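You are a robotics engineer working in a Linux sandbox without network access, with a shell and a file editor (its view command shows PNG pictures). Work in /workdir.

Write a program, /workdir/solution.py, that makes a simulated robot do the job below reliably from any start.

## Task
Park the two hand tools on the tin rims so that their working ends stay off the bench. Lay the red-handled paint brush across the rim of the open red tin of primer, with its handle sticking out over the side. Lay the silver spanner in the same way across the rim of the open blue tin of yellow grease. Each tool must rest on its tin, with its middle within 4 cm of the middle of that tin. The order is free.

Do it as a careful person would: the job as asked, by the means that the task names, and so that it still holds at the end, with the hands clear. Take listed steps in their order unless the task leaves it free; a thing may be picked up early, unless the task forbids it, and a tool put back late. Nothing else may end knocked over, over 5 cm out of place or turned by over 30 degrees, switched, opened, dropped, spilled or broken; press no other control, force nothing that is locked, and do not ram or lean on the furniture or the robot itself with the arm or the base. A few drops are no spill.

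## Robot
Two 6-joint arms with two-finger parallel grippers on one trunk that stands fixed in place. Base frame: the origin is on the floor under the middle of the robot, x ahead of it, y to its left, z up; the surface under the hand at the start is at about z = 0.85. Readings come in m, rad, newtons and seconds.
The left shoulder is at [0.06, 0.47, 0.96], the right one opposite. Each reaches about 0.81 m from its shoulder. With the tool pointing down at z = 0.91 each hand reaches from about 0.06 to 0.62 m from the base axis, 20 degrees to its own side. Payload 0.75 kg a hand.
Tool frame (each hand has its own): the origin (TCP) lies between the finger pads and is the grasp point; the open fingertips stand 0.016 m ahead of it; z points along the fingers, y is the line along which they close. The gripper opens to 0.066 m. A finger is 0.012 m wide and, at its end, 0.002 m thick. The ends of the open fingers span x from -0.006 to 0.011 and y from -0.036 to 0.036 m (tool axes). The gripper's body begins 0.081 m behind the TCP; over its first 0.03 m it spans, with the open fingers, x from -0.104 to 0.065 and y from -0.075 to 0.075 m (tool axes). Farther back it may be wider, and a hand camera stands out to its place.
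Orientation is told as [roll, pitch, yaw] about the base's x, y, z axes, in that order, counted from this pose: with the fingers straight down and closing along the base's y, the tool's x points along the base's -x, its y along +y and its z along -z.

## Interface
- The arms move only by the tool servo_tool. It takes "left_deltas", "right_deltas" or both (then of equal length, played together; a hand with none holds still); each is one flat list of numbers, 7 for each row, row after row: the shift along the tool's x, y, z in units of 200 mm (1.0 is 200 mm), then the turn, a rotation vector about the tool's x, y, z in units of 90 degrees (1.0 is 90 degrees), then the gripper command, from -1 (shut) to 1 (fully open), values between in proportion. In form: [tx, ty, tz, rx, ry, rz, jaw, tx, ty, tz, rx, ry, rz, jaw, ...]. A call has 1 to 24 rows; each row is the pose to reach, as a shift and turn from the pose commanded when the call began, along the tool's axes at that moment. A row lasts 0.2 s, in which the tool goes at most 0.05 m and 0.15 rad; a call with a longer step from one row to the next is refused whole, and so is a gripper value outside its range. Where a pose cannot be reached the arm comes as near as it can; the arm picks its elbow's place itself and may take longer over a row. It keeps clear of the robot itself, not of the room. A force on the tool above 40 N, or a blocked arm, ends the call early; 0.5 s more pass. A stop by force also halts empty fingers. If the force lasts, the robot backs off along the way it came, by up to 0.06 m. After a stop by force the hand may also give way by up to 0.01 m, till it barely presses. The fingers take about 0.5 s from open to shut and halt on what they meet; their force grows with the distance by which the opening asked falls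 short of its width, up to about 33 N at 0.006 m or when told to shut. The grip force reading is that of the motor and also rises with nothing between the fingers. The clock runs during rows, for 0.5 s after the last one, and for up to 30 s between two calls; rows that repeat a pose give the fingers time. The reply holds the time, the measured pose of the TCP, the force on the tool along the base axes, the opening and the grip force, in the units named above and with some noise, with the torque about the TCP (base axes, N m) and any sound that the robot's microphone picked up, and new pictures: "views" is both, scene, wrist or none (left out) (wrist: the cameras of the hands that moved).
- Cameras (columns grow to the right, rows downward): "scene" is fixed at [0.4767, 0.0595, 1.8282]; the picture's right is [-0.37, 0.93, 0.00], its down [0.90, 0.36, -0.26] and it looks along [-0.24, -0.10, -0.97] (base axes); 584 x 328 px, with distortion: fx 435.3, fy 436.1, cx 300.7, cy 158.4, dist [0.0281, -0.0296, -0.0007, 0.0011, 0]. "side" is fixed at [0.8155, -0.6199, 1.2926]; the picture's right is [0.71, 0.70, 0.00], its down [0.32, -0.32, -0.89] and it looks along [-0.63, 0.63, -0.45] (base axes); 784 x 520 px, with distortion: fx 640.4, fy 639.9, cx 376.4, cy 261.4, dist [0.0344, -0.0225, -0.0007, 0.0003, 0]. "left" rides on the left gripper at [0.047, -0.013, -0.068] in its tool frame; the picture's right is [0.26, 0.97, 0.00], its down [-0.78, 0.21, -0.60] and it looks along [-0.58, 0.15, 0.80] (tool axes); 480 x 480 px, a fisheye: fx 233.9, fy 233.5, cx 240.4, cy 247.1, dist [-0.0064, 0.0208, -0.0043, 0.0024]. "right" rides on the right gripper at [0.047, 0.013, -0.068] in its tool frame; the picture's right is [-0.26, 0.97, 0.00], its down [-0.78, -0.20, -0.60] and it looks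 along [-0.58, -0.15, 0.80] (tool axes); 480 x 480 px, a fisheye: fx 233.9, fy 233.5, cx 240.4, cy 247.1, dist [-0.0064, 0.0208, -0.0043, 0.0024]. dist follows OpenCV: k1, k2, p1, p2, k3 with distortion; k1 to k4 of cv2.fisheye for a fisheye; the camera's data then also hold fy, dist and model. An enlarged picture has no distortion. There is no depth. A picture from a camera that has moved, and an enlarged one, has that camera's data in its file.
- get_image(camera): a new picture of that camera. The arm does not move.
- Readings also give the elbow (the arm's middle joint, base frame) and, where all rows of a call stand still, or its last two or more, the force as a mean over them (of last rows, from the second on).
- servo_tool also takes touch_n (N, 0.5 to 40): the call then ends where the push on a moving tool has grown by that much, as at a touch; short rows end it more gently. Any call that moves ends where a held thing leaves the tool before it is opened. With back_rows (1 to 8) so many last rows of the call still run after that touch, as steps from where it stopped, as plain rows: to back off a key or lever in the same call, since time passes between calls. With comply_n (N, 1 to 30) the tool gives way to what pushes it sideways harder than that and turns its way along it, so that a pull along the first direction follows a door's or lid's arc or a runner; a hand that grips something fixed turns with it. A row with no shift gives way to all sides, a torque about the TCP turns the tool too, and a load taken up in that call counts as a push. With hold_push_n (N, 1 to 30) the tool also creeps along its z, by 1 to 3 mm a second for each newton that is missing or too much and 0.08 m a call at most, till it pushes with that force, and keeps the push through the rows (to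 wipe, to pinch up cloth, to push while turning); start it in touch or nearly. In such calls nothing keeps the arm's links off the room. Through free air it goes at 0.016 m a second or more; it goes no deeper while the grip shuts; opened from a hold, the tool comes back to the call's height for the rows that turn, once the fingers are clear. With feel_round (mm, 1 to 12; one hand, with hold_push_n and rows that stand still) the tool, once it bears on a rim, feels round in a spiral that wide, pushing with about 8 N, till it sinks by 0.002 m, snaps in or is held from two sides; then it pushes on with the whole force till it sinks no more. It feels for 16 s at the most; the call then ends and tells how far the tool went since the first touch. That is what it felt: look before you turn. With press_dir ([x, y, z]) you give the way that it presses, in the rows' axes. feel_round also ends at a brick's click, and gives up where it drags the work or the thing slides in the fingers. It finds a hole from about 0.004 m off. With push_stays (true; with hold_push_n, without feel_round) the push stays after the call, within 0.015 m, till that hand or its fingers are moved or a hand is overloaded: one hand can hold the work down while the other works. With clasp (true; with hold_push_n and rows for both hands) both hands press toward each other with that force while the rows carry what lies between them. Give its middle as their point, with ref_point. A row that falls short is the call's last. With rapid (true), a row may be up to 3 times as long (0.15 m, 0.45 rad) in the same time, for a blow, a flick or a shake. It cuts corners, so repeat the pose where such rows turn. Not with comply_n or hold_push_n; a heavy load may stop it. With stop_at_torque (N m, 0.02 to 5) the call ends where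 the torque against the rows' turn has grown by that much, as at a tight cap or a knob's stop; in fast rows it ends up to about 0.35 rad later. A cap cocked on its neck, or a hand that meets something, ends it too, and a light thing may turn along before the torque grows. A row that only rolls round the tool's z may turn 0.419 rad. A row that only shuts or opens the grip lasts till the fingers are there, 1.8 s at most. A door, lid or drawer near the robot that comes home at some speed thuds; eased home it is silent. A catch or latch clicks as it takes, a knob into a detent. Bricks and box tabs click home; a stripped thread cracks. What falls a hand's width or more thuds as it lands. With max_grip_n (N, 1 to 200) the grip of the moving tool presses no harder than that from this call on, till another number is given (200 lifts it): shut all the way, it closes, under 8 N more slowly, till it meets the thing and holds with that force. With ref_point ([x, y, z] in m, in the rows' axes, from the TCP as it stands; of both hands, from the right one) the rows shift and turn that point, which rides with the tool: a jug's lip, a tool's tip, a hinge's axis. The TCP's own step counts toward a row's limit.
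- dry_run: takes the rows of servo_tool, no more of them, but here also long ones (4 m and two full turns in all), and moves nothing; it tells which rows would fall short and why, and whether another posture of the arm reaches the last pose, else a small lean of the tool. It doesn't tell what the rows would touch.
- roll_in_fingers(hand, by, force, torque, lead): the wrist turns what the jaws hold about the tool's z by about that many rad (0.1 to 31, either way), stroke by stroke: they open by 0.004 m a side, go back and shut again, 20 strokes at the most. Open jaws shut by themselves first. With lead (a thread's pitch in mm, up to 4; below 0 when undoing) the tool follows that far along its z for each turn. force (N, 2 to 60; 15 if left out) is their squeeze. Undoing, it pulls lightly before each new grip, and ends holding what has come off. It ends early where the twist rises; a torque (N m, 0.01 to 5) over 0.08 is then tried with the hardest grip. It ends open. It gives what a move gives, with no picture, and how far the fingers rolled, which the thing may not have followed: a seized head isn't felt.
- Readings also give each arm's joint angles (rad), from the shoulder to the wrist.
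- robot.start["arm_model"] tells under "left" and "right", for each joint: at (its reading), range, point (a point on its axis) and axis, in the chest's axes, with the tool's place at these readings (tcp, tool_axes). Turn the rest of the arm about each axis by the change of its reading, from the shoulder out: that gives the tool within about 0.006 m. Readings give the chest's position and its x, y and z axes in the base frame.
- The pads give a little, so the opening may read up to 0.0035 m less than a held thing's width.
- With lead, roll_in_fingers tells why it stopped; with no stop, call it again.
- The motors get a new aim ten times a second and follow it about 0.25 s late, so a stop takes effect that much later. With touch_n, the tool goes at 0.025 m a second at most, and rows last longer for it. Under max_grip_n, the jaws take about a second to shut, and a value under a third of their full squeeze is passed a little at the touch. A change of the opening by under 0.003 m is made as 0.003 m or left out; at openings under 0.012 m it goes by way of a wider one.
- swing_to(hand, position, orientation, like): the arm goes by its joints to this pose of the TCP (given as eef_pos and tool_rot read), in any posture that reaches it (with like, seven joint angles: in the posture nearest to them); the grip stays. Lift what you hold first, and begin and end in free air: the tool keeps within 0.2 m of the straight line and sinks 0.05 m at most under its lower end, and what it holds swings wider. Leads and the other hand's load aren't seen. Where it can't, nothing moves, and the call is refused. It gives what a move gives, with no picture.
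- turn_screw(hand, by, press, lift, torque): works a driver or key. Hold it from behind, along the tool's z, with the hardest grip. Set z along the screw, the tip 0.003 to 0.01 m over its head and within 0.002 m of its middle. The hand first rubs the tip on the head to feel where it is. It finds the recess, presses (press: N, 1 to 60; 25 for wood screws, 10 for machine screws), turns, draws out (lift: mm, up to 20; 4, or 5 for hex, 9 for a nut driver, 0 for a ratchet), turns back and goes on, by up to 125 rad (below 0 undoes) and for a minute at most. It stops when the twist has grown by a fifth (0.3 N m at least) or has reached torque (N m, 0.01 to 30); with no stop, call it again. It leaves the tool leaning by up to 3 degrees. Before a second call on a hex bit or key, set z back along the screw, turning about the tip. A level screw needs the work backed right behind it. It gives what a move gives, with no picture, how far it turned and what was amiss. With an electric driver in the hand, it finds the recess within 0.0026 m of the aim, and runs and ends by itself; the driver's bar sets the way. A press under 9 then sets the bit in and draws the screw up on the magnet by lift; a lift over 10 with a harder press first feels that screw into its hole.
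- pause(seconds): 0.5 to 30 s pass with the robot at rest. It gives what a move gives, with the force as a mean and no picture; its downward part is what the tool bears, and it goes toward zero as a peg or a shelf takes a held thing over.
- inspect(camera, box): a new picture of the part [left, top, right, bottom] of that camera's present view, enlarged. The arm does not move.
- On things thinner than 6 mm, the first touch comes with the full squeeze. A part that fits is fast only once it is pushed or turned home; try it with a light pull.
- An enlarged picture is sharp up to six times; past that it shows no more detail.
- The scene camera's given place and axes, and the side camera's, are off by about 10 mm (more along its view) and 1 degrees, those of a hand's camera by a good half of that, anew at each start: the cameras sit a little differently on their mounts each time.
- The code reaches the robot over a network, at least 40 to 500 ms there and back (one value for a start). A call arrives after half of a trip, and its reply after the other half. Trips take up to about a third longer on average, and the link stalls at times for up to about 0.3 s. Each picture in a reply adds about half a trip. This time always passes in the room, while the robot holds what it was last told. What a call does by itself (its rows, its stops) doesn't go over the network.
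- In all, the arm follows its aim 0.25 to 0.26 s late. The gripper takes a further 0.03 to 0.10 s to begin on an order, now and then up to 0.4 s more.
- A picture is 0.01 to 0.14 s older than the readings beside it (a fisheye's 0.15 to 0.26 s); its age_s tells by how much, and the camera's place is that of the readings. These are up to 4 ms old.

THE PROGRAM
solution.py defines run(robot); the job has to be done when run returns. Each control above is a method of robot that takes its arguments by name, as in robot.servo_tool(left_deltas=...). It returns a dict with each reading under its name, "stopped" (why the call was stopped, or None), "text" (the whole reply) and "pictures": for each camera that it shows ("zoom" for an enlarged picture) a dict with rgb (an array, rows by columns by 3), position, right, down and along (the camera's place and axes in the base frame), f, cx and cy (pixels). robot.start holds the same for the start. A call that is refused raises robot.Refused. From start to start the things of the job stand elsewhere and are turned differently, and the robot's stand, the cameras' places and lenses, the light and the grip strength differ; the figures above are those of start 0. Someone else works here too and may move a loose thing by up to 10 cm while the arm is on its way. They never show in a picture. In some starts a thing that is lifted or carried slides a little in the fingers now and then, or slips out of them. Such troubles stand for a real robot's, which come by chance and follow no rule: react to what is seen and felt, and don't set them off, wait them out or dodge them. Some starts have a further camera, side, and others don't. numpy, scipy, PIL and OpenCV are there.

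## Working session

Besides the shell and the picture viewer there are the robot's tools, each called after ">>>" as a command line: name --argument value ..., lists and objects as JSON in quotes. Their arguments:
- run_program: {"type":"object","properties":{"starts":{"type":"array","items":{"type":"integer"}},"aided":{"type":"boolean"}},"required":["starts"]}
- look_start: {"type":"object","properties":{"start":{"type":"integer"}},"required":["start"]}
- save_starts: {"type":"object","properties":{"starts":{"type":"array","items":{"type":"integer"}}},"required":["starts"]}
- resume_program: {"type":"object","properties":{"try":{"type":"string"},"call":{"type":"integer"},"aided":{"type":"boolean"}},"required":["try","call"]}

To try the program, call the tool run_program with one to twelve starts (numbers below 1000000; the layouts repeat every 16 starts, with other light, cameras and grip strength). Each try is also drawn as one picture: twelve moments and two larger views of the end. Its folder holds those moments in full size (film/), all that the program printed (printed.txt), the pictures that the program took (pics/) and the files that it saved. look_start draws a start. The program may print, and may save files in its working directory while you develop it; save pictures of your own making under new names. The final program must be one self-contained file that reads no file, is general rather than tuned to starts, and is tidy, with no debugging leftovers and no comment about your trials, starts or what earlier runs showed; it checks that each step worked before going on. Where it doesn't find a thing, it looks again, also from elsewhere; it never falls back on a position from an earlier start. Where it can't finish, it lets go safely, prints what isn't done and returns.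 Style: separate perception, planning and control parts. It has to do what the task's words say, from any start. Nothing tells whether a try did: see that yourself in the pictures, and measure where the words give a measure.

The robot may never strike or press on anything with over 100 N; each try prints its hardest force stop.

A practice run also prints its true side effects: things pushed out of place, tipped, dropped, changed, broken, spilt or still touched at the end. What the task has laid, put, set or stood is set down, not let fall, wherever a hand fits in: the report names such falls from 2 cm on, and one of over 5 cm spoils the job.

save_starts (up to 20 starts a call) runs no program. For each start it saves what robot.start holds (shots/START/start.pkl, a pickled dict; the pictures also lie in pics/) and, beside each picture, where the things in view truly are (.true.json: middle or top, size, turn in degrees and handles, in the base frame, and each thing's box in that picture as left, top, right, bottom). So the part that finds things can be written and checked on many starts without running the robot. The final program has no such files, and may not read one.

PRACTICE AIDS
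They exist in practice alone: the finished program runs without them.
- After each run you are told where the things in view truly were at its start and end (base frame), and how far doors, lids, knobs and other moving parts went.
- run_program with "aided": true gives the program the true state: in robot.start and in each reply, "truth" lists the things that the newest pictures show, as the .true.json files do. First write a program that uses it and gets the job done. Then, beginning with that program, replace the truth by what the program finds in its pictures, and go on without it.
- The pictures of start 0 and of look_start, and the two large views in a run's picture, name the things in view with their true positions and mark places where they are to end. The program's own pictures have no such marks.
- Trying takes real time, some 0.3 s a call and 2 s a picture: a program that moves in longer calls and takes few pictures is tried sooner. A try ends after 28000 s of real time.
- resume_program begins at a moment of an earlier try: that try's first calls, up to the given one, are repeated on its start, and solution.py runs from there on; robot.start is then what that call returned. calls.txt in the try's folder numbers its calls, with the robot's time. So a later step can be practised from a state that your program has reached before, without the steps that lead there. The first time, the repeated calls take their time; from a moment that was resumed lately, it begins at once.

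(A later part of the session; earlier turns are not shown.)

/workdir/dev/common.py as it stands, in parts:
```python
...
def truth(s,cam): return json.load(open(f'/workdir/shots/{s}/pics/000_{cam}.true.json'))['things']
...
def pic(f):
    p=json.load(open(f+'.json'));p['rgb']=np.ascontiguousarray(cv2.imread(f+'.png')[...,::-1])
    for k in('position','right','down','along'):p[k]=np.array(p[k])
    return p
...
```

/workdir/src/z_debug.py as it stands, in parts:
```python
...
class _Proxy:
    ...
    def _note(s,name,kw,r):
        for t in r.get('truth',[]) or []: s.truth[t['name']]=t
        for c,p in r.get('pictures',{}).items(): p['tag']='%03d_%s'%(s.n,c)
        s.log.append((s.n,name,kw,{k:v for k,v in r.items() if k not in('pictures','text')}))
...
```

```bash
cd /workdir && cat dev/common.py dev/replay.py dev/mont.py dev/t_survey.py; ls runs runs/004_start1 runs/004_start1/pics | head -100
```

```text
import pickle,json,glob,numpy as np,cv2
from scipy.spatial.transform import Rotation as Rot
from scipy.optimize import least_squares
def load(s): return pickle.load(open(f'/workdir/shots/{s}/start.pkl','rb'))
def truth(s,cam): return json.load(open(f'/workdir/shots/{s}/pics/000_{cam}.true.json'))['things']
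def camR(p):
    R=np.array([p['right'],p['down'],p['along']],float).T
    u,_,v=np.linalg.svd(R); return u@v
def proj(p,P,R=None,t=None):
    R=camR(p) if R is None else R; t=np.array(p['position']) if t is None else t
    q=(np.asarray(P)-t)@R
    d=p.get('dist',[0]*5); fy=p.get('fy',p['f'])
    if p.get('model')=='fisheye':
        r=np.hypot(q[...,0],q[...,1])+1e-12; th=np.arctan2(r,q[...,2])
        td=th*(1+d[0]*th**2+d[1]*th**4+d[2]*th**6+d[3]*th**8)
        x=q[...,0]/r*td;y=q[...,1]/r*td
    else:
        a=q[...,0]/q[...,2];b=q[...,1]/q[...,2];r2=a*a+b*b
        k=1+d[0]*r2+d[1]*r2**2+d[4]*r2**3
        x=a*k+2*d[2]*a*b+d[3]*(r2+2*a*a);y=b*k+d[2]*(r2+2*b*b)+2*d[3]*a*b
    return np.stack([p['cx']+p['f']*x,p['cy']+fy*y],-1)
def corners(t):
    s=np.array(t['size'])/2
    c=np.array([[i,j,k] for i in(-1,1) for j in(-1,1) for k in(-1,1)])*s
    if 'tin' not in t['name']:
        c=Rot.from_euler('z',t['yaw'],degrees=True).apply(c)
        c=np.array([[i,j,k] for i in(-1,1) for j in(-1,1) for k in(-1,1)])*np.abs(c).max(0)
    return c+t['centre']
def fit_true(p,things,verbose=False):
    H,W=p['rgb'].shape[:2]
    th=[t for t in things if 'box' in t and 'size' in t and t.get('tilt',0)==0 and any(k in t['name'] for k in ('tin','plate','shield','block','card','note'))]
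    R0=camR(p);t0=np.array(p['position'])
    def res(x):
        R=Rot.from_rotvec(x[:3]).as_matrix()@R0; out=[]
        for t in th:
            u=proj(p,corners(t),R,t0+x[3:])
            b=np.r_[u.min(0),u.max(0)]
            for i in range(4):
                if 1<t['box'][i]<(W,H,W,H)[i]-2: out.append(b[i]-t['box'][i])
        return np.array(out)
    r=least_squares(res,np.zeros(6),loss='soft_l1',x_scale=[.01]*3+[.003]*3)
    return Rot.from_rotvec(r.x[:3]).as_matrix()@R0,t0+r.x[3:],r.x,r.fun
def pic(f):
    p=json.load(open(f+'.json'));p['rgb']=np.ascontiguousarray(cv2.imread(f+'.png')[...,::-1])
    for k in('position','right','down','along'):p[k]=np.array(p[k])
    return p
R0=np.diag([-1.,1,-1])
def hand(r,side): return Rot.from_euler('xyz',r[side+'_tool_rot']).as_matrix()@R0,np.array(r[side+'_eef_pos'])
import sys; sys.path.insert(0,'/workdir/dev')
from common import *
from mont import tile
exec(''.join(open('/workdir/src/'+f).read() for f in('a_head.py','b_perception.py','c_planning.py')))
np.set_printoptions(precision=1,suppress=True,linewidth=200)
SH={s.name:s for s in(BRUSH,SPANNER,PRIMER,GREASE)}
def fits(run):
    log,F=pickle.load(open(f'{run}/log.pkl','rb'));W={'left':.066,'right':.066};widths={}
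    for n,name,kw,r in log:
        for s in W: W[s]=r.get(s+'_width',W[s])
        widths[n]=dict(W)
    for tag,name,s,camp,hand_,t in F:
        p=pic(f'{run}/pics/{tag}')
        if hand_ is None: v=View(p)
        else:
            H=Pose(*hand_);v=View(p,H,widths[int(tag[:3])][tag[4:]],H.R.T@(camp-p['position']))
        yield tag,SH[name],s,v,t
def overlay(v,items,k=2):
    im=cv2.resize(v.lens['rgb'],None,fx=k,fy=k,interpolation=cv2.INTER_CUBIC)
    m=cv2.resize(v.seen,None,fx=k,fy=k)==0;im[m,2]=np.minimum(im[m,2].astype(int)+50,255)
    for sh,pose in items:
        for u in v.project(pose(sh.points)):
            if abs(u).max()<5000: cv2.circle(im,tuple(np.round((u+.5)*k-.5).astype(int)),2,(0,255,255) if sh.is_round else (255,0,255),-1)
    return im
if __name__=='__main__':
    ims=[]
    for spec in sys.argv[2:]:
        run,tags=spec.split(':');run='/workdir/runs/'+run;by={}
        for tag,sh,s,v,t in fits(run):
            if str(int(tag[:3])) in tags.split(','):
                by.setdefault(tag,(v,[]))
                if s: by[tag][1].append((sh,Pose(s[0],s[1])))
        for tag,(v,items) in by.items(): ims.append((run[-7:]+' '+tag,overlay(v,items)))
    c=int(sys.argv[1]);cv2.imwrite('/workdir/dev/v.png',tile(ims,c,1700//c,1700//c)[...,::-1])
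import pickle,numpy as np,cv2,sys
def tile(ims,cols,w,h):
    rows=(len(ims)+cols-1)//cols
    out=np.zeros((rows*h,cols*w,3),np.uint8)
    for i,(lab,im) in enumerate(ims):
        s=min(w/im.shape[1],h/im.shape[0])
        im=cv2.resize(im,None,fx=s,fy=s,interpolation=cv2.INTER_AREA if s<1 else cv2.INTER_CUBIC)[:h,:w]
        im=np.ascontiguousarray(im)
        cv2.putText(im,str(lab),(4,16),0,0.5,(255,255,0),2)
        out[(i//cols)*h:(i//cols)*h+im.shape[0],(i%cols)*w:(i%cols)*w+im.shape[1]]=im
    return out
if __name__=='__main__':
  for cam,w,h,c in (('scene',584,340,3),('side',520,345,3),('left',440,440,4),('right',440,440,4)):
    for part in (0,1):
        ims=[]
        for s in range(part*9 if c==3 else part*8,(part*9+9) if c==3 else part*8+8):
            d=pickle.load(open(f'shots/{s}/start.pkl','rb'))
            ims.append((s,d['pictures'][cam]['rgb']))
        cv2.imwrite(f'dev/m_{cam}{part}.png',tile(ims,c,w,h)[...,::-1])
import sys,time; sys.path.insert(0,'/workdir/dev')
from common import *
from mont import tile
exec(open('/workdir/src/a_head.py').read()+open('/workdir/src/b_perception.py').read())
np.set_printoptions(precision=1,suppress=True,linewidth=200)
NAMES={'paint brush':BRUSH,'seventeen millimetre spanner':SPANNER,'open primer tin':PRIMER,'open grease tin':GREASE}
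def draw(im,v,shape,s,k=1):
    for u in v.project(s.pose(shape.points)):
        if abs(u).max()<5000: cv2.circle(im,tuple(np.round((u+.5)*k-.5).astype(int)),0 if k==1 else 1,(255,0,255),-1)
if __name__=='__main__':
  cams=sys.argv[1].split(',');ims=[]
  for s in range(int(sys.argv[2]),int(sys.argv[3])):
    d=load(s);T={}
    for c in d['pictures']:
        for t in truth(s,c):T[t['name']]=t
    for cam in cams:
        p=d['pictures'][cam];t0=time.time();line=f'{s} {cam[:2]}'
        if cam in('left','right'):
            R,t=hand(d,cam);H=Pose(t,R);e=calibrate_mount(p,H,d[cam+'_width'])
            line+=f' {None if e is None else (e*1000).round().astype(int)}'
            v=View(p,H,d[cam+'_width'],np.zeros(3) if e is None else e)
        else: v=View(p)
        im=p['rgb'].copy();im[v.seen==0]//=2;im[v.seen==0,2]+=60
        for n,sh in NAMES.items():
            r=locate(v,sh,BENCH_Z+sh.rest_z,(0.15,-0.62),(0.62,0.62))
            if r is None: line+=f' | {n[-7:]} -';continue
            e=(r.pose.p-[*T[n]['centre'][:2],BENCH_Z+sh.rest_z])*1000
            ye=0 if sh.is_round else np.degrees(wrap(r.pose.heading-np.radians(T[n]['yaw'])))
            line+=f' | {sh.name[:4]} {"BAD " if np.hypot(*e[:2])>60 else ""}{e[0]:.0f},{e[1]:.0f},{e[2]:.0f} y{ye:.0f} s{r.support:.2f} v{r.in_view:.2f}'
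            draw(im,v,sh,r)
        print(line,'%.1fs'%(time.time()-t0),flush=True);ims.append((f'{s}',im))
  cv2.imwrite('/workdir/dev/v.png',tile(ims[:12],4,480,480)[...,::-1])
runs:
002_start0
003_start9
004_start0
004_start1
004_start15
004_start6

runs/004_start1:
calls.txt
film
film.png
log.pkl
pics
printed.txt
solution.py

runs/004_start1/pics:
000_left.json
000_left.png
000_right.json
000_right.png
000_scene.json
000_scene.png
000_side.json
000_side.png
004_left.json
004_left.png
005_right.json
005_right.png
010_left.json
010_left.png
014_left.json
014_left.png
016_left.json
016_left.png
019_left.json
019_left.png
021_left.json
021_left.png
023_left.json
023_left.png
036_left.json
036_left.png
040_left.json
040_left.png
050_right.json
050_right.png
054_right.json
054_right.png
056_right.json
056_right.png
058_right.json
058_right.png
065_right.json
065_right.png
069_right.json
069_right.png
078_left.json
078_left.png
080_right.json
080_right.png
```

```bash
cd /workdir && sed -i "s/p\['tag'\]='%03d_%s'%(s.n,c)/p['tag']='%03d_%s'%(s.n,c)/" src/z_debug.py && python3 - <<'E'
import re
s=open('dev/replay.py').read()
s=s.replace("p=pic(f'{run}/pics/{tag}')","n=int(tag[:3]);p=pic(f'{run}/pics/{n+(n>0):03d}{tag[3:]}')")
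open('dev/replay.py','w').write(s)
E
head -30 runs/004_start1/calls.txt; cat runs/004_start0/pics/010_left.json; grep -v '^ #' runs/004_start0/printed.txt | cut -c1-200
```

```text
1 3.0 s servo_tool
2 5.3 s servo_tool
3 5.4 s get_image
4 13.2 s get_image
5 23.1 s servo_tool
6 24.9 s servo_tool
7 24.9 s get_image
8 28.6 s servo_tool
9 29.6 s servo_tool
10 29.6 s get_image
11 32.4 s servo_tool
12 32.4 s get_image
13 35.0 s servo_tool
14 35.0 s get_image
15 37.4 s servo_tool
16 37.4 s get_image
17 39.7 s servo_tool
18 39.9 s get_image
19 42.5 s servo_tool
20 43.5 s servo_tool
21 44.5 s servo_tool
22 45.4 s servo_tool
23 46.4 s servo_tool
24 47.3 s servo_tool
25 48.3 s servo_tool
26 49.2 s servo_tool
27 50.2 s servo_tool
28 51.1 s servo_tool
29 51.2 s get_image
30 53.6 s servo_tool
{"position": [0.328, 0.0781, 1.0585], "right": [-0.2369, 0.9715, -0.0033], "down": [0.7781, 0.1917, 0.5983], "along": [0.5819, 0.1392, -0.8013], "f": 233.9, "cx": 240.4, "cy": 247.1, "fy": 233.5, "dist": [-0.0064, 0.0208, -0.0043, 0.0024], "model": "fisheye", "age_s": 0.204}    calibrate_mount [-0. -0.  0.] 1.9s
    calibrate_mount [-10.7  -4.2   6.8] 2.7s
    calibrate_mount [-0.7 -1.   2.5] 1.4s
   003_left locate primer tin: p [393.1 242.1 896.2] h1 slope1.5 up[-1.5  0.1] s1.00 v1.00 tip@[-83.3  -4.  235.8] | true [384. 250. 870.] y62 t0
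   003_left locate grease tin: p [362.2 -53.1 895.9] h-1 slope2.6 up[-2.5  0.3] s1.00 v1.00 tip@[-50.6 289.2 237.6] | true [355. -46. 870.] y121 t0
   003_left locate paint brush: p [403.7  88.4 881.3] h-1 slope0.7 up[-0.6  2.4] s0.91 v0.93 tip@[-100.2  136.8  264. ] | true [403.  89. 858.] y0 t0
   003_left locate spanner:  none
    calibrate_mount [-9.9 -3.9  9.4] 1.2s
   004_right locate primer tin:  none
   004_right locate grease tin: p [356.4 -64.4 878.6] h0 slope-1.4 up[1.4 2.2] s1.00 v1.00 tip@[ -61.4 -183.6  241.3] | true [355. -46. 870.] y121 t0
   004_right locate paint brush: p [398.   56.3 853. ] h-1 slope0.1 up[-0.1  0.3] s0.88 v0.96 tip@[ -92.3 -297.8  282.1] | true [403.  89. 858.] y0 t0
   004_right locate spanner: p [ 391.4 -288.4  849.3] h-136 slope1.6 up[1.5 0.8] s0.95 v1.00 tip@[ 38.5 -99.7 281.2] | true [ 389. -269.  854.] y-137 t0
    plan_grasp Grasp(side='left', x=-0.03, width=0.02, opening=0.044, flip=0.0, pitch=np.float64(0.0), roll=np.float64(0.0)) 0.1s
    calibrate_mount None 2.9s
   007_left follow paint brush: p [401.9  82.3 870.8] h-1 slope5.1 up[-5.1  2.8] s0.82 v1.00 tip@[-17.7   0.9 113.5] | true [403.  89. 858.] y0 t0
    plan_grasp Grasp(side='left', x=-0.03, width=0.02, opening=0.044, flip=0.0, pitch=np.float64(0.0), roll=np.float64(0.0)) 0.1s
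   010_left follow paint brush: p [400.2  82.  869.8] h-1 slope6.7 up[-6.6  3.9] s0.64 v1.00 tip@[-16.1  -6.7  82.8] | true [403.  89. 858.] y0 t0
   012_left follow paint brush: p [398.1  82.5 866.4] h-2 slope5.9 up[-5.8  4.5] s0.69 v1.00 tip@[-22.5  -3.1  43.3] | true [403.  89. 858.] y0 t0
   014_left follow paint brush: p [397.7  82.6 864.4] h-2 slope4.6 up[-4.5  3.7] s0.67 v1.00 tip@[-27.3  -2.1  26.9] | true [403.  89. 858.] y0 t0
    felt True (np.float64(0.00879222005912017), 0.006)
   022_left follow paint brush: p [397.2  82.7 862.5] h-2 slope3.3 up[-3.2  2.9] s0.66 v1.00 tip@[-30.2  -1.3  -3. ] | true [403.  89. 858.] y0 t0
   025_left follow paint brush: p [397.6  82.9 862.3] h-1 slope2.5 up[-2.5  3.3] s0.62 v0.66 tip@[-30.5   0.7  -2.9] | true [403.  88. 858.] y0 t0
   028_left follow paint brush: p [395.7  83.7 927.1] h-2 slope0.9 up[-0.9  1.5] s0.65 v0.65 tip@[-30.3   1.   -3.2] | true [401.  89. 923.] y-1 t3
   030_left follow paint brush: p [391.4 238.7 924.8] h10 slope-0.6 up[0.4 1.4] s0.62 v0.64 tip@[-28.5   0.8  -2.4] | true [395. 244. 920.] y12 t4
   030_left follow primer tin: p [386.1 246.4 891.6] h3 slope1.9 up[-1.8 -0.5] s1.00 v0.31 tip@[-22.9 -10.9  23.5] | true [384. 250. 870.] y62 t0
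   032_left follow paint brush: p [386.7 246.7 921.9] h10 slope2.2 up[-2.5  1.7] s0.62 v0.64 tip@[-28.2   0.8  -2.5] | true [390. 252. 917.] y12 t1
   032_left follow primer tin: p [385.7 246.1 892.7] h5 slope2.6 up[-2.6 -0.5] s1.00 v0.32 tip@[-25.8  -1.4  18.4] | true [384. 250. 870.] y62 t0
   034_left follow paint brush:  none
   034_left follow primer tin: p [385.3 246.1 892.9] h6 slope3.3 up[-3.2 -0.4] s1.00 v0.31 tip@[-26.7  -0.2  14.8] | true [384. 250. 870.] y62 t0
    felt True (np.float64(0.016818771801933134), 0.006)
   046_left follow paint brush: p [387.4 245.9 902.7] h10 slope3.1 up[-3.7  3. ] s0.62 v0.63 tip@[-28.1   0.7  -2.3] | true [391. 251. 898.] y12 t0
   046_left follow primer tin: p [385.2 246.1 893. ] h6 slope3.7 up[-3.7 -0.4] s1.00 v0.30 tip@[-25.4  -2.3  -1. ] | true [384. 250. 870.] y62 t0
    calibrate_mount None 1.0s
   052_left follow paint brush:  none
setback Setback('the paint brush is no longer where it was')
    plan_grasp Grasp(side='right', x=0.003, width=0.013, opening=0.034, flip=3.141592653589793, pitch=np.float64(0.0), roll=np.float64(0.0)) 0.1s
    calibrate_mount [-10.9  -4.1   6.3] 1.0s
   058_right follow spanner: p [ 389.3 -276.7  851.8] h-136 slope3.0 up[2.6 1.6] s0.91 v1.00 tip@[17.6  6.8 97.7] | true [ 389. -269.  854.] y-137 t0
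    plan_grasp Grasp(side='right', x=0.003, width=0.013, opening=0.034, flip=3.141592653589793, pitch=np.float64(0.0), roll=np.float64(0.0)) 0.0s
   061_right follow spanner: p [ 390.1 -275.9  851.7] h-135 slope3.2 up[2.6 1.9] s0.93 v1.00 tip@[ 6.4 -0.9 79.6] | true [ 389. -269.  854.] y-137 t0
   063_right follow spanner: p [ 390.8 -273.6  852.6] h-135 slope3.2 up[2.7 1.8] s0.98 v0.92 tip@[ 7.  -0.3 40.3] | true [ 389. -269.  854.] y-137 t0
   065_right follow spanner: p [ 391.  -273.   853.4] h-135 slope3.6 up[3. 2.] s0.99 v0.85 tip@[ 4.5  0.7 25.3] | true [ 389. -269.  854.] y-137 t0
    felt True (np.float64(0.008839427899237196), 0.006)
   072_right follow spanner: p [ 392.3 -270.9  854.1] h-135 slope3.8 up[3.1 2.2] s0.98 v0.79 tip@[ 4.2  1.5 -0.3] | true [ 389. -269.  854.] y-137 t0
   075_right follow spanner: p [ 395.4 -274.3  854.2] h-136 slope3.8 up[3.4 2. ] s0.95 v0.72 tip@[ 4.2 -0.1 -0.6] | true [ 393. -272.  854.] y-137 t0
   078_right follow spanner: p [ 388.2 -276.2  919.7] h-135 slope5.0 up[5.1 2. ] s0.91 v0.70 tip@[ 4.7  0.2 -1.2] | true [ 385. -274.  919.] y-136 t1
   080_right follow spanner: p [356.1 -66.1 924.5] h-110 slope-0.1 up[ 0.8 -0.4] s0.94 v0.70 tip@[5.3 0.3 1.9] | true [351. -63. 923.] y-111 t5
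   080_right follow grease tin: p [358.8 -53.1 888.9] h-1 slope-0.3 up[0.3 2.8] s0.98 v0.44 tip@[ -4.3 -19.7  32.5] | true [355. -46. 870.] y121 t0
   082_right follow spanner: p [360.1 -53.9 913.9] h-110 slope3.4 up[2.1 2.8] s0.95 v0.71 tip@[4.6 0.1 2.5] | true [355. -50. 913.] y-110 t1
   082_right follow grease tin: p [359.4 -52.2 890.8] h-1 slope-0.5 up[0.6 3.8] s1.00 v0.48 tip@[-0.9 -7.5 21.4] | true [355. -46. 870.] y121 t0
   084_right follow spanner: p [358.3 -52.1 911. ] h-110 slope3.5 up[1.8 3.1] s0.92 v0.72 tip@[ 4.6 -0.1  2.8] | true [353. -49. 910.] y-110 t1
   084_right follow grease tin: p [359.5 -52.  890.8] h-2 slope-0.8 up[0.9 4.5] s1.00 v0.49 tip@[-3.1 -6.1 18.9] | true [355. -46. 870.] y121 t0
    felt True (np.float64(0.016136649799662388), 0.006)
   094_right follow spanner: p [359.9 -49.3 893.6] h-110 slope4.2 up[2.2 3.7] s0.92 v0.72 tip@[ 4.5 -0.1  2.7] | true [355. -46. 892.] y-110 t0
   094_right follow grease tin: p [359.7 -51.  890.7] h-2 slope-0.4 up[0.6 4.5] s1.00 v0.50 tip@[-1.3 -2.8  1.7] | true [355. -46. 870.] y121 t0
   100_right follow spanner: p [359.3 -54.2 892.4] h-110 slope3.3 up[1.7 2.9] s0.93 v1.00 tip@[ 6.6 -3.1 76.7] | true [355. -46. 892.] y-110 t0
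   100_right follow grease tin: p [359.3 -54.8 891. ] h-3 slope0.4 up[-0.2  4.7] s1.00 v0.87 tip@[-2.5 -7.  74.1] | true [355. -46. 870.] y121 t0
spanner parked: True [-0. -0. -0.]
    calibrate_mount [-0.6 -0.7  2.7] 0.9s
```

```bash
cd /workdir && python3 - <<'E'
s=open('dev/replay.py').read()
s=s.replace("    for tag,name,s,camp,hand_,t in F:\n        n=int(tag[:3]);p=pic(f'{run}/pics/{n+(n>0):03d}{tag[3:]}')",
"""    files=sorted(f[:-4] for f in glob.glob(f'{run}/pics/*.png') if '/000_' not in f)
    calls=[n for n,name,kw,r in log if name=='get_image']
    assert len(files)==len(calls),(len(files),len(calls))
    fileof=dict(zip(calls,files))
    for tag,name,s,camp,hand_,t in F:
        n=int(tag[:3]);p=pic(fileof[n] if n else f'{run}/pics/{tag}')""")
open('dev/replay.py','w').write(s)
E
python3 dev/replay.py 3 004_start0:7,10,14,25,34,52
```

```text
(no output)
```

View /workdir/dev/v.png

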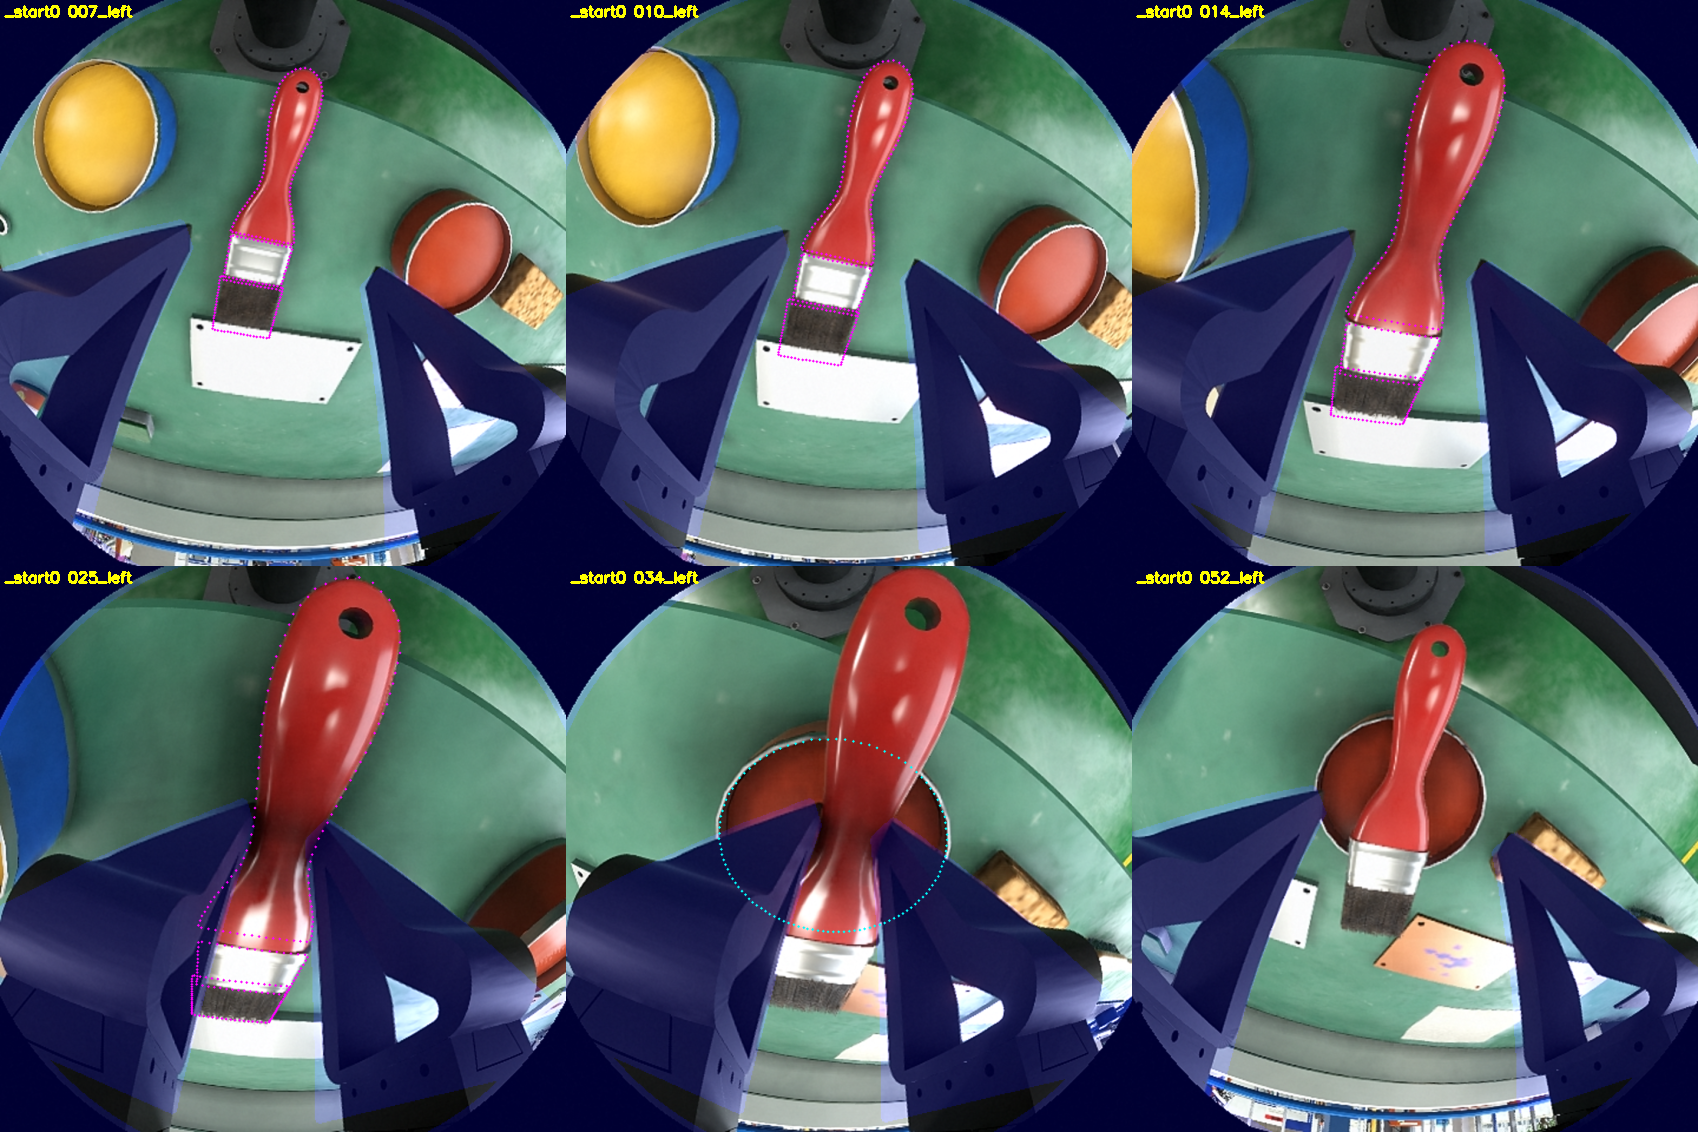

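```bash
cd /workdir && for s in 6 15; do grep -v '^ #' runs/004_start$s/printed.txt | grep -E 'follow|plan_grasp' | grep -v 'tin:' | cut -c1-150; echo; done; python3 - <<'E'
import sys; sys.path.insert(0,'dev')
from common import *
import collections
C=collections.Counter()
for s in range(16):
    T={}
    for c in ('scene','side','left','right'):
        for t in truth(s,c): T[t['name']]=t
    C.update(T.keys())
print(C)
E
```

```text
    plan_grasp Grasp(side='left', x=-0.03, width=0.02, opening=0.044, flip=3.141592653589793, pitch=np.float64(-0.20943951023931956), roll=np.float64(
   007_left follow paint brush: p [387.   41.8 867.4] h-177 slope1.4 up[1.2 2.4] s0.83 v0.83 tip@[-17.    1.6 106.2] | true [387.  45. 858.] y-175 t0
    plan_grasp Grasp(side='left', x=-0.03, width=0.02, opening=0.044, flip=3.141592653589793, pitch=np.float64(-0.20943951023931956), roll=np.float64(
   010_left follow paint brush: p [388.   42.6 865.6] h-177 slope0.7 up[0.7 0.3] s0.93 v0.79 tip@[-27.5   2.9  85.2] | true [387.  45. 858.] y-175 t0
   012_left follow paint brush: p [395.8  15.8 865.5] h-173 slope0.4 up[0.1 2.8] s0.93 v0.55 tip@[-25.1 -23.4  41.3] | true [396.  16. 858.] y-171 t0
   014_left follow paint brush: p [397.8  15.2 864.4] h-173 slope0.6 up[0.6 0.1] s0.97 v0.60 tip@[-29.8  -3.1  22.8] | true [396.  16. 858.] y-171 t0
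   016_left follow paint brush: p [397.4  14.5 864.4] h-173 slope0.5 up[ 0.7 -1.5] s0.99 v0.60 tip@[-30.3  -1.1  23.3] | true [396.  16. 858.] y-171 t
   025_left follow paint brush: p [399.   14.4 861.6] h-172 slope0.1 up[ 0.5 -3.5] s0.87 v0.59 tip@[-28.7   3.7   0.5] | true [396.  16. 858.] y-171 t
   028_left follow paint brush: p [398.5  11.1 861.5] h-175 slope-0.2 up[ 0.2 -4.8] s0.91 v0.45 tip@[-29.4  -1.3  -0.1] | true [396.  13. 858.] y-174 
   031_left follow paint brush: p [397.4  12.9 932.7] h-175 slope0.7 up[ 1.2 -5.9] s0.88 v0.45 tip@[-29.5  -1.5  -0.1] | true [395.  14. 929.] y-173 t
   033_left follow paint brush:  none
   035_left follow paint brush:  none
   037_left follow paint brush:  none
   050_left follow paint brush:  none
   056_left follow paint brush: p [371.5 197.6 901.6] h-171 slope-0.5 up[-0.2 -2.3] s0.65 v0.79 tip@[-29.3  -8.5  73. ] | true [371. 198. 898.] y-168 
    plan_grasp Grasp(side='right', x=0.003, width=0.013, opening=0.034, flip=0.0, pitch=np.float64(0.0), roll=np.float64(0.0)) 0.1s
   059_right follow spanner: p [ 390.9 -457.1  850. ] h-88 slope-1.6 up[ 2.4 -1.6] s0.89 v1.00 tip@[  1.2 -11.   91.9] | true [ 393. -465.  854.] y-89
    plan_grasp Grasp(side='right', x=0.003, width=0.013, opening=0.034, flip=3.141592653589793, pitch=np.float64(0.0), roll=np.float64(0.0)) 0.1s
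   063_right follow spanner: p [ 389.8 -455.3  852.4] h-88 slope-3.4 up[ 2.8 -3.3] s0.91 v1.00 tip@[-0.9 -2.1 74.4] | true [ 393. -465.  854.] y-89 t0
   065_right follow spanner: p [ 390.6 -458.3  852.4] h-89 slope-3.2 up[ 3.  -3.2] s0.92 v1.00 tip@[-2.3 -0.6 41.5] | true [ 393. -465.  854.] y-89 t0
   067_right follow spanner: p [ 391.  -459.5  852.6] h-89 slope-3.2 up[ 3.1 -3.1] s0.93 v0.99 tip@[-1.1 -1.9 25. ] | true [ 393. -465.  854.] y-89 t0
   073_right follow spanner: p [ 391.6 -461.9  853. ] h-89 slope-3.0 up[ 3.2 -3. ] s0.96 v0.93 tip@[0.8 0.3 1.2] | true [ 393. -465.  854.] y-89 t0
   076_right follow spanner: p [ 389.7 -461.5  853.4] h-89 slope-2.9 up[ 3.7 -2.8] s0.93 v0.80 tip@[1.3 0.9 0.8] | true [ 391. -465.  854.] y-89 t0
   079_right follow spanner: p [ 384.3 -462.6  917.4] h-89 slope-3.2 up[ 6.1 -3.1] s0.93 v0.80 tip@[0.9 0.6 1.1] | true [ 386. -468.  918.] y-90 t2
   081_right follow spanner: p [ 333.6 -118.   922.7] h-41 slope-2.9 up[4.3 0.6] s0.88 v0.81 tip@[1.1 0.9 1.6] | true [ 338. -115.  921.] y-42 t1
   083_right follow spanner: p [ 355.4 -117.2  916.2] h-40 slope-3.0 up[4.4 0.5] s0.89 v0.78 tip@[0.9 1.  1.3] | true [ 360. -114.  915.] y-41 t1
   085_right follow spanner: p [ 357.5 -117.9  916.4] h-40 slope-3.1 up[4.3 0.4] s0.88 v0.81 tip@[1.2 0.8 1.2] | true [ 362. -115.  914.] y-41 t1
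   096_right follow spanner: p [ 357.8 -117.7  894.2] h-40 slope-3.8 up[ 4.6 -0.4] s0.91 v0.79 tip@[1.  1.1 1.3] | true [ 362. -115.  893.] y-41 t1
   102_right follow spanner: p [ 352.  -114.8  893.8] h-39 slope-3.9 up[5.4 0.4] s0.87 v1.00 tip@[ 2.4 -5.6 73.6] | true [ 362. -115.  892.] y-41 t0

    plan_grasp Grasp(side='left', x=-0.03, width=0.02, opening=0.044, flip=0.0, pitch=np.float64(0.0), roll=np.float64(0.0)) 0.1s
   007_left follow paint brush: p [356.1 242.3 869.2] h-1 slope4.7 up[-4.7 -0. ] s0.76 v1.00 tip@[-15.1  -0.2 114.5] | true [353. 244. 858.] y0 t0
    plan_grasp Grasp(side='left', x=-0.03, width=0.02, opening=0.044, flip=0.0, pitch=np.float64(0.0), roll=np.float64(0.0)) 0.1s
   010_left follow paint brush: p [353.1 240.7 867.5] h-2 slope7.3 up[-7.2  0.6] s0.64 v1.00 tip@[-15.5   1.3  80.6] | true [353. 244. 858.] y0 t0
   012_left follow paint brush: p [351.4 240.2 864.7] h-2 slope5.7 up[-5.6  1. ] s0.65 v1.00 tip@[-22.3  -0.5  42.3] | true [353. 244. 858.] y0 t0
   014_left follow paint brush: p [350.9 240.1 863.1] h-2 slope4.2 up[-4.1  0.9] s0.71 v1.00 tip@[-27.5   0.8  25.9] | true [353. 244. 858.] y0 t0
   022_left follow paint brush: p [350.5 239.5 861.5] h-2 slope3.0 up[-3.   1.2] s0.70 v0.97 tip@[-28.7  -0.1  -2.1] | true [353. 244. 858.] y0 t0
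   025_left follow paint brush: p [351.5 242.2 861.4] h-4 slope2.4 up[-2.4  1.3] s0.68 v0.64 tip@[-29.6   0.8  -2.2] | true [354. 247. 858.] y-2 t0
   028_left follow paint brush: p [346.2 241.4 926.8] h-4 slope0.8 up[-0.7  0.8] s0.73 v0.63 tip@[-28.6   1.   -2.4] | true [349. 245. 923.] y-2 t2
   030_left follow paint brush: p [381.7 352.2 928.8] h10 slope2.1 up[-2.1 -0.1] s0.61 v0.62 tip@[-28.8   0.4  -2.4] | true [384. 355. 925.] y12 t2
   032_left follow paint brush: p [372.4 357.1 922.4] h10 slope2.2 up[-2.2  0.2] s0.63 v0.64 tip@[-29.3   0.9  -2.4] | true [374. 360. 918.] y12 t2
   034_left follow paint brush: p [372.1 357.8 919.2] h10 slope2.7 up[-2.8  0.3] s0.63 v0.64 tip@[-29.2   0.9  -2.5] | true [374. 361. 915.] y13 t2
   044_left follow paint brush: p [374.1 356.9 901.6] h11 slope2.9 up[-3.1  0.7] s0.61 v0.64 tip@[-29.3   0.8  -2.1] | true [376. 360. 898.] y13 t1
   050_left follow paint brush:  none
    plan_grasp Grasp(side='right', x=0.003, width=0.013, opening=0.034, flip=0.0, pitch=np.float64(-0.5585053606381855), roll=np.float64(0.0)) 0.4s
   056_right follow spanner: p [ 315.8 -122.6  851. ] h69 slope0.7 up[ 0.6 -1. ] s0.93 v0.76 tip@[ -4.9  10.8 101.8] | true [ 317. -122.  854.] y68 t0
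    plan_grasp Grasp(side='right', x=0.003, width=0.013, opening=0.034, flip=0.0, pitch=np.float64(-0.5585053606381855), roll=np.float64(0.0)) 0.2s
   059_right follow spanner: p [ 316.7 -123.9  851.7] h69 slope0.4 up[ 1.3 -1. ] s0.93 v0.71 tip@[ 4.9  4.4 84.2] | true [ 317. -122.  854.] y68 t0
   061_right follow spanner: p [ 315.8 -128.4  854.4] h69 slope1.0 up[ 1.1 -1.5] s0.94 v0.72 tip@[10.3  2.3 36.4] | true [ 317. -122.  854.] y68 t0
   063_right follow spanner: p [ 313.4 -134.5  855.9] h69 slope1.9 up[ 0.6 -2.2] s0.92 v0.72 tip@[11.4  0.9 23.9] | true [ 317. -122.  854.] y68 t0
   065_right follow spanner: p [ 313.  -136.1  855.9] h69 slope2.2 up[ 0.2 -2.4] s0.87 v0.74 tip@[ 5.2  0.4 17.1] | true [ 317. -122.  854.] y68 t0
   072_right follow spanner: p [ 319.9 -120.4  853.6] h69 slope0.5 up[-0.3 -0.4] s0.61 v0.87 tip@[-12.2  -1.    6.3] | true [ 317. -122.  854.] y68 t0
   075_right follow spanner:  none
   078_right follow spanner: p [ 315.5 -128.4  918.4] h68 slope-0.7 up[0.6 0.5] s0.69 v0.57 tip@[-11.8   0.4   6.3] | true [ 313. -127.  920.] y69 t1
   080_right follow spanner:  none
   082_right follow spanner:  none
   084_right follow spanner:  none
   093_right follow spanner: p [322.6 113.6 891.2] h41 slope-0.1 up[0.  0.1] s0.62 v0.56 tip@[-12.7  -0.8   5.1] | true [315. 119. 893.] y41 t0
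   099_right follow spanner: p [318.7 112.8 888.5] h41 slope-1.1 up[0.7 0.8] s0.87 v0.82 tip@[-14.3  -4.3  78.5] | true [315. 119. 892.] y41 t0

Counter({'paint brush': 16, 'open primer tin': 16, 'seventeen millimetre spanner': 16, 'open grease tin': 16, 'bronze slide plate': 16, 'spatter shield': 16, 'sanding block': 16, 'bare stop plate': 16, 'oversprayed earth plate': 14, 'grease pad': 6, 'job card': 2, 'anti-spatter spray trigger': 2, 'wire brush': 2})
```

```bash
cd /workdir && python3 dev/replay.py 3 004_start15:65,72,84 004_start6:31,35,56; python3 - <<'E'
import sys; sys.path.insert(0,'dev')
from common import *
for s in range(20):
    for c in ('scene','side','left','right'):
        for t in truth(s,c):
            if t['name'] in('wire brush','grease pad'): print(s,c,t['name'],t['centre'],t['size'],t.get('box'))
E
```

```text
Traceback (most recent call last):
  File "<stdin>", line 6, in <module>
KeyError: 'size'
```

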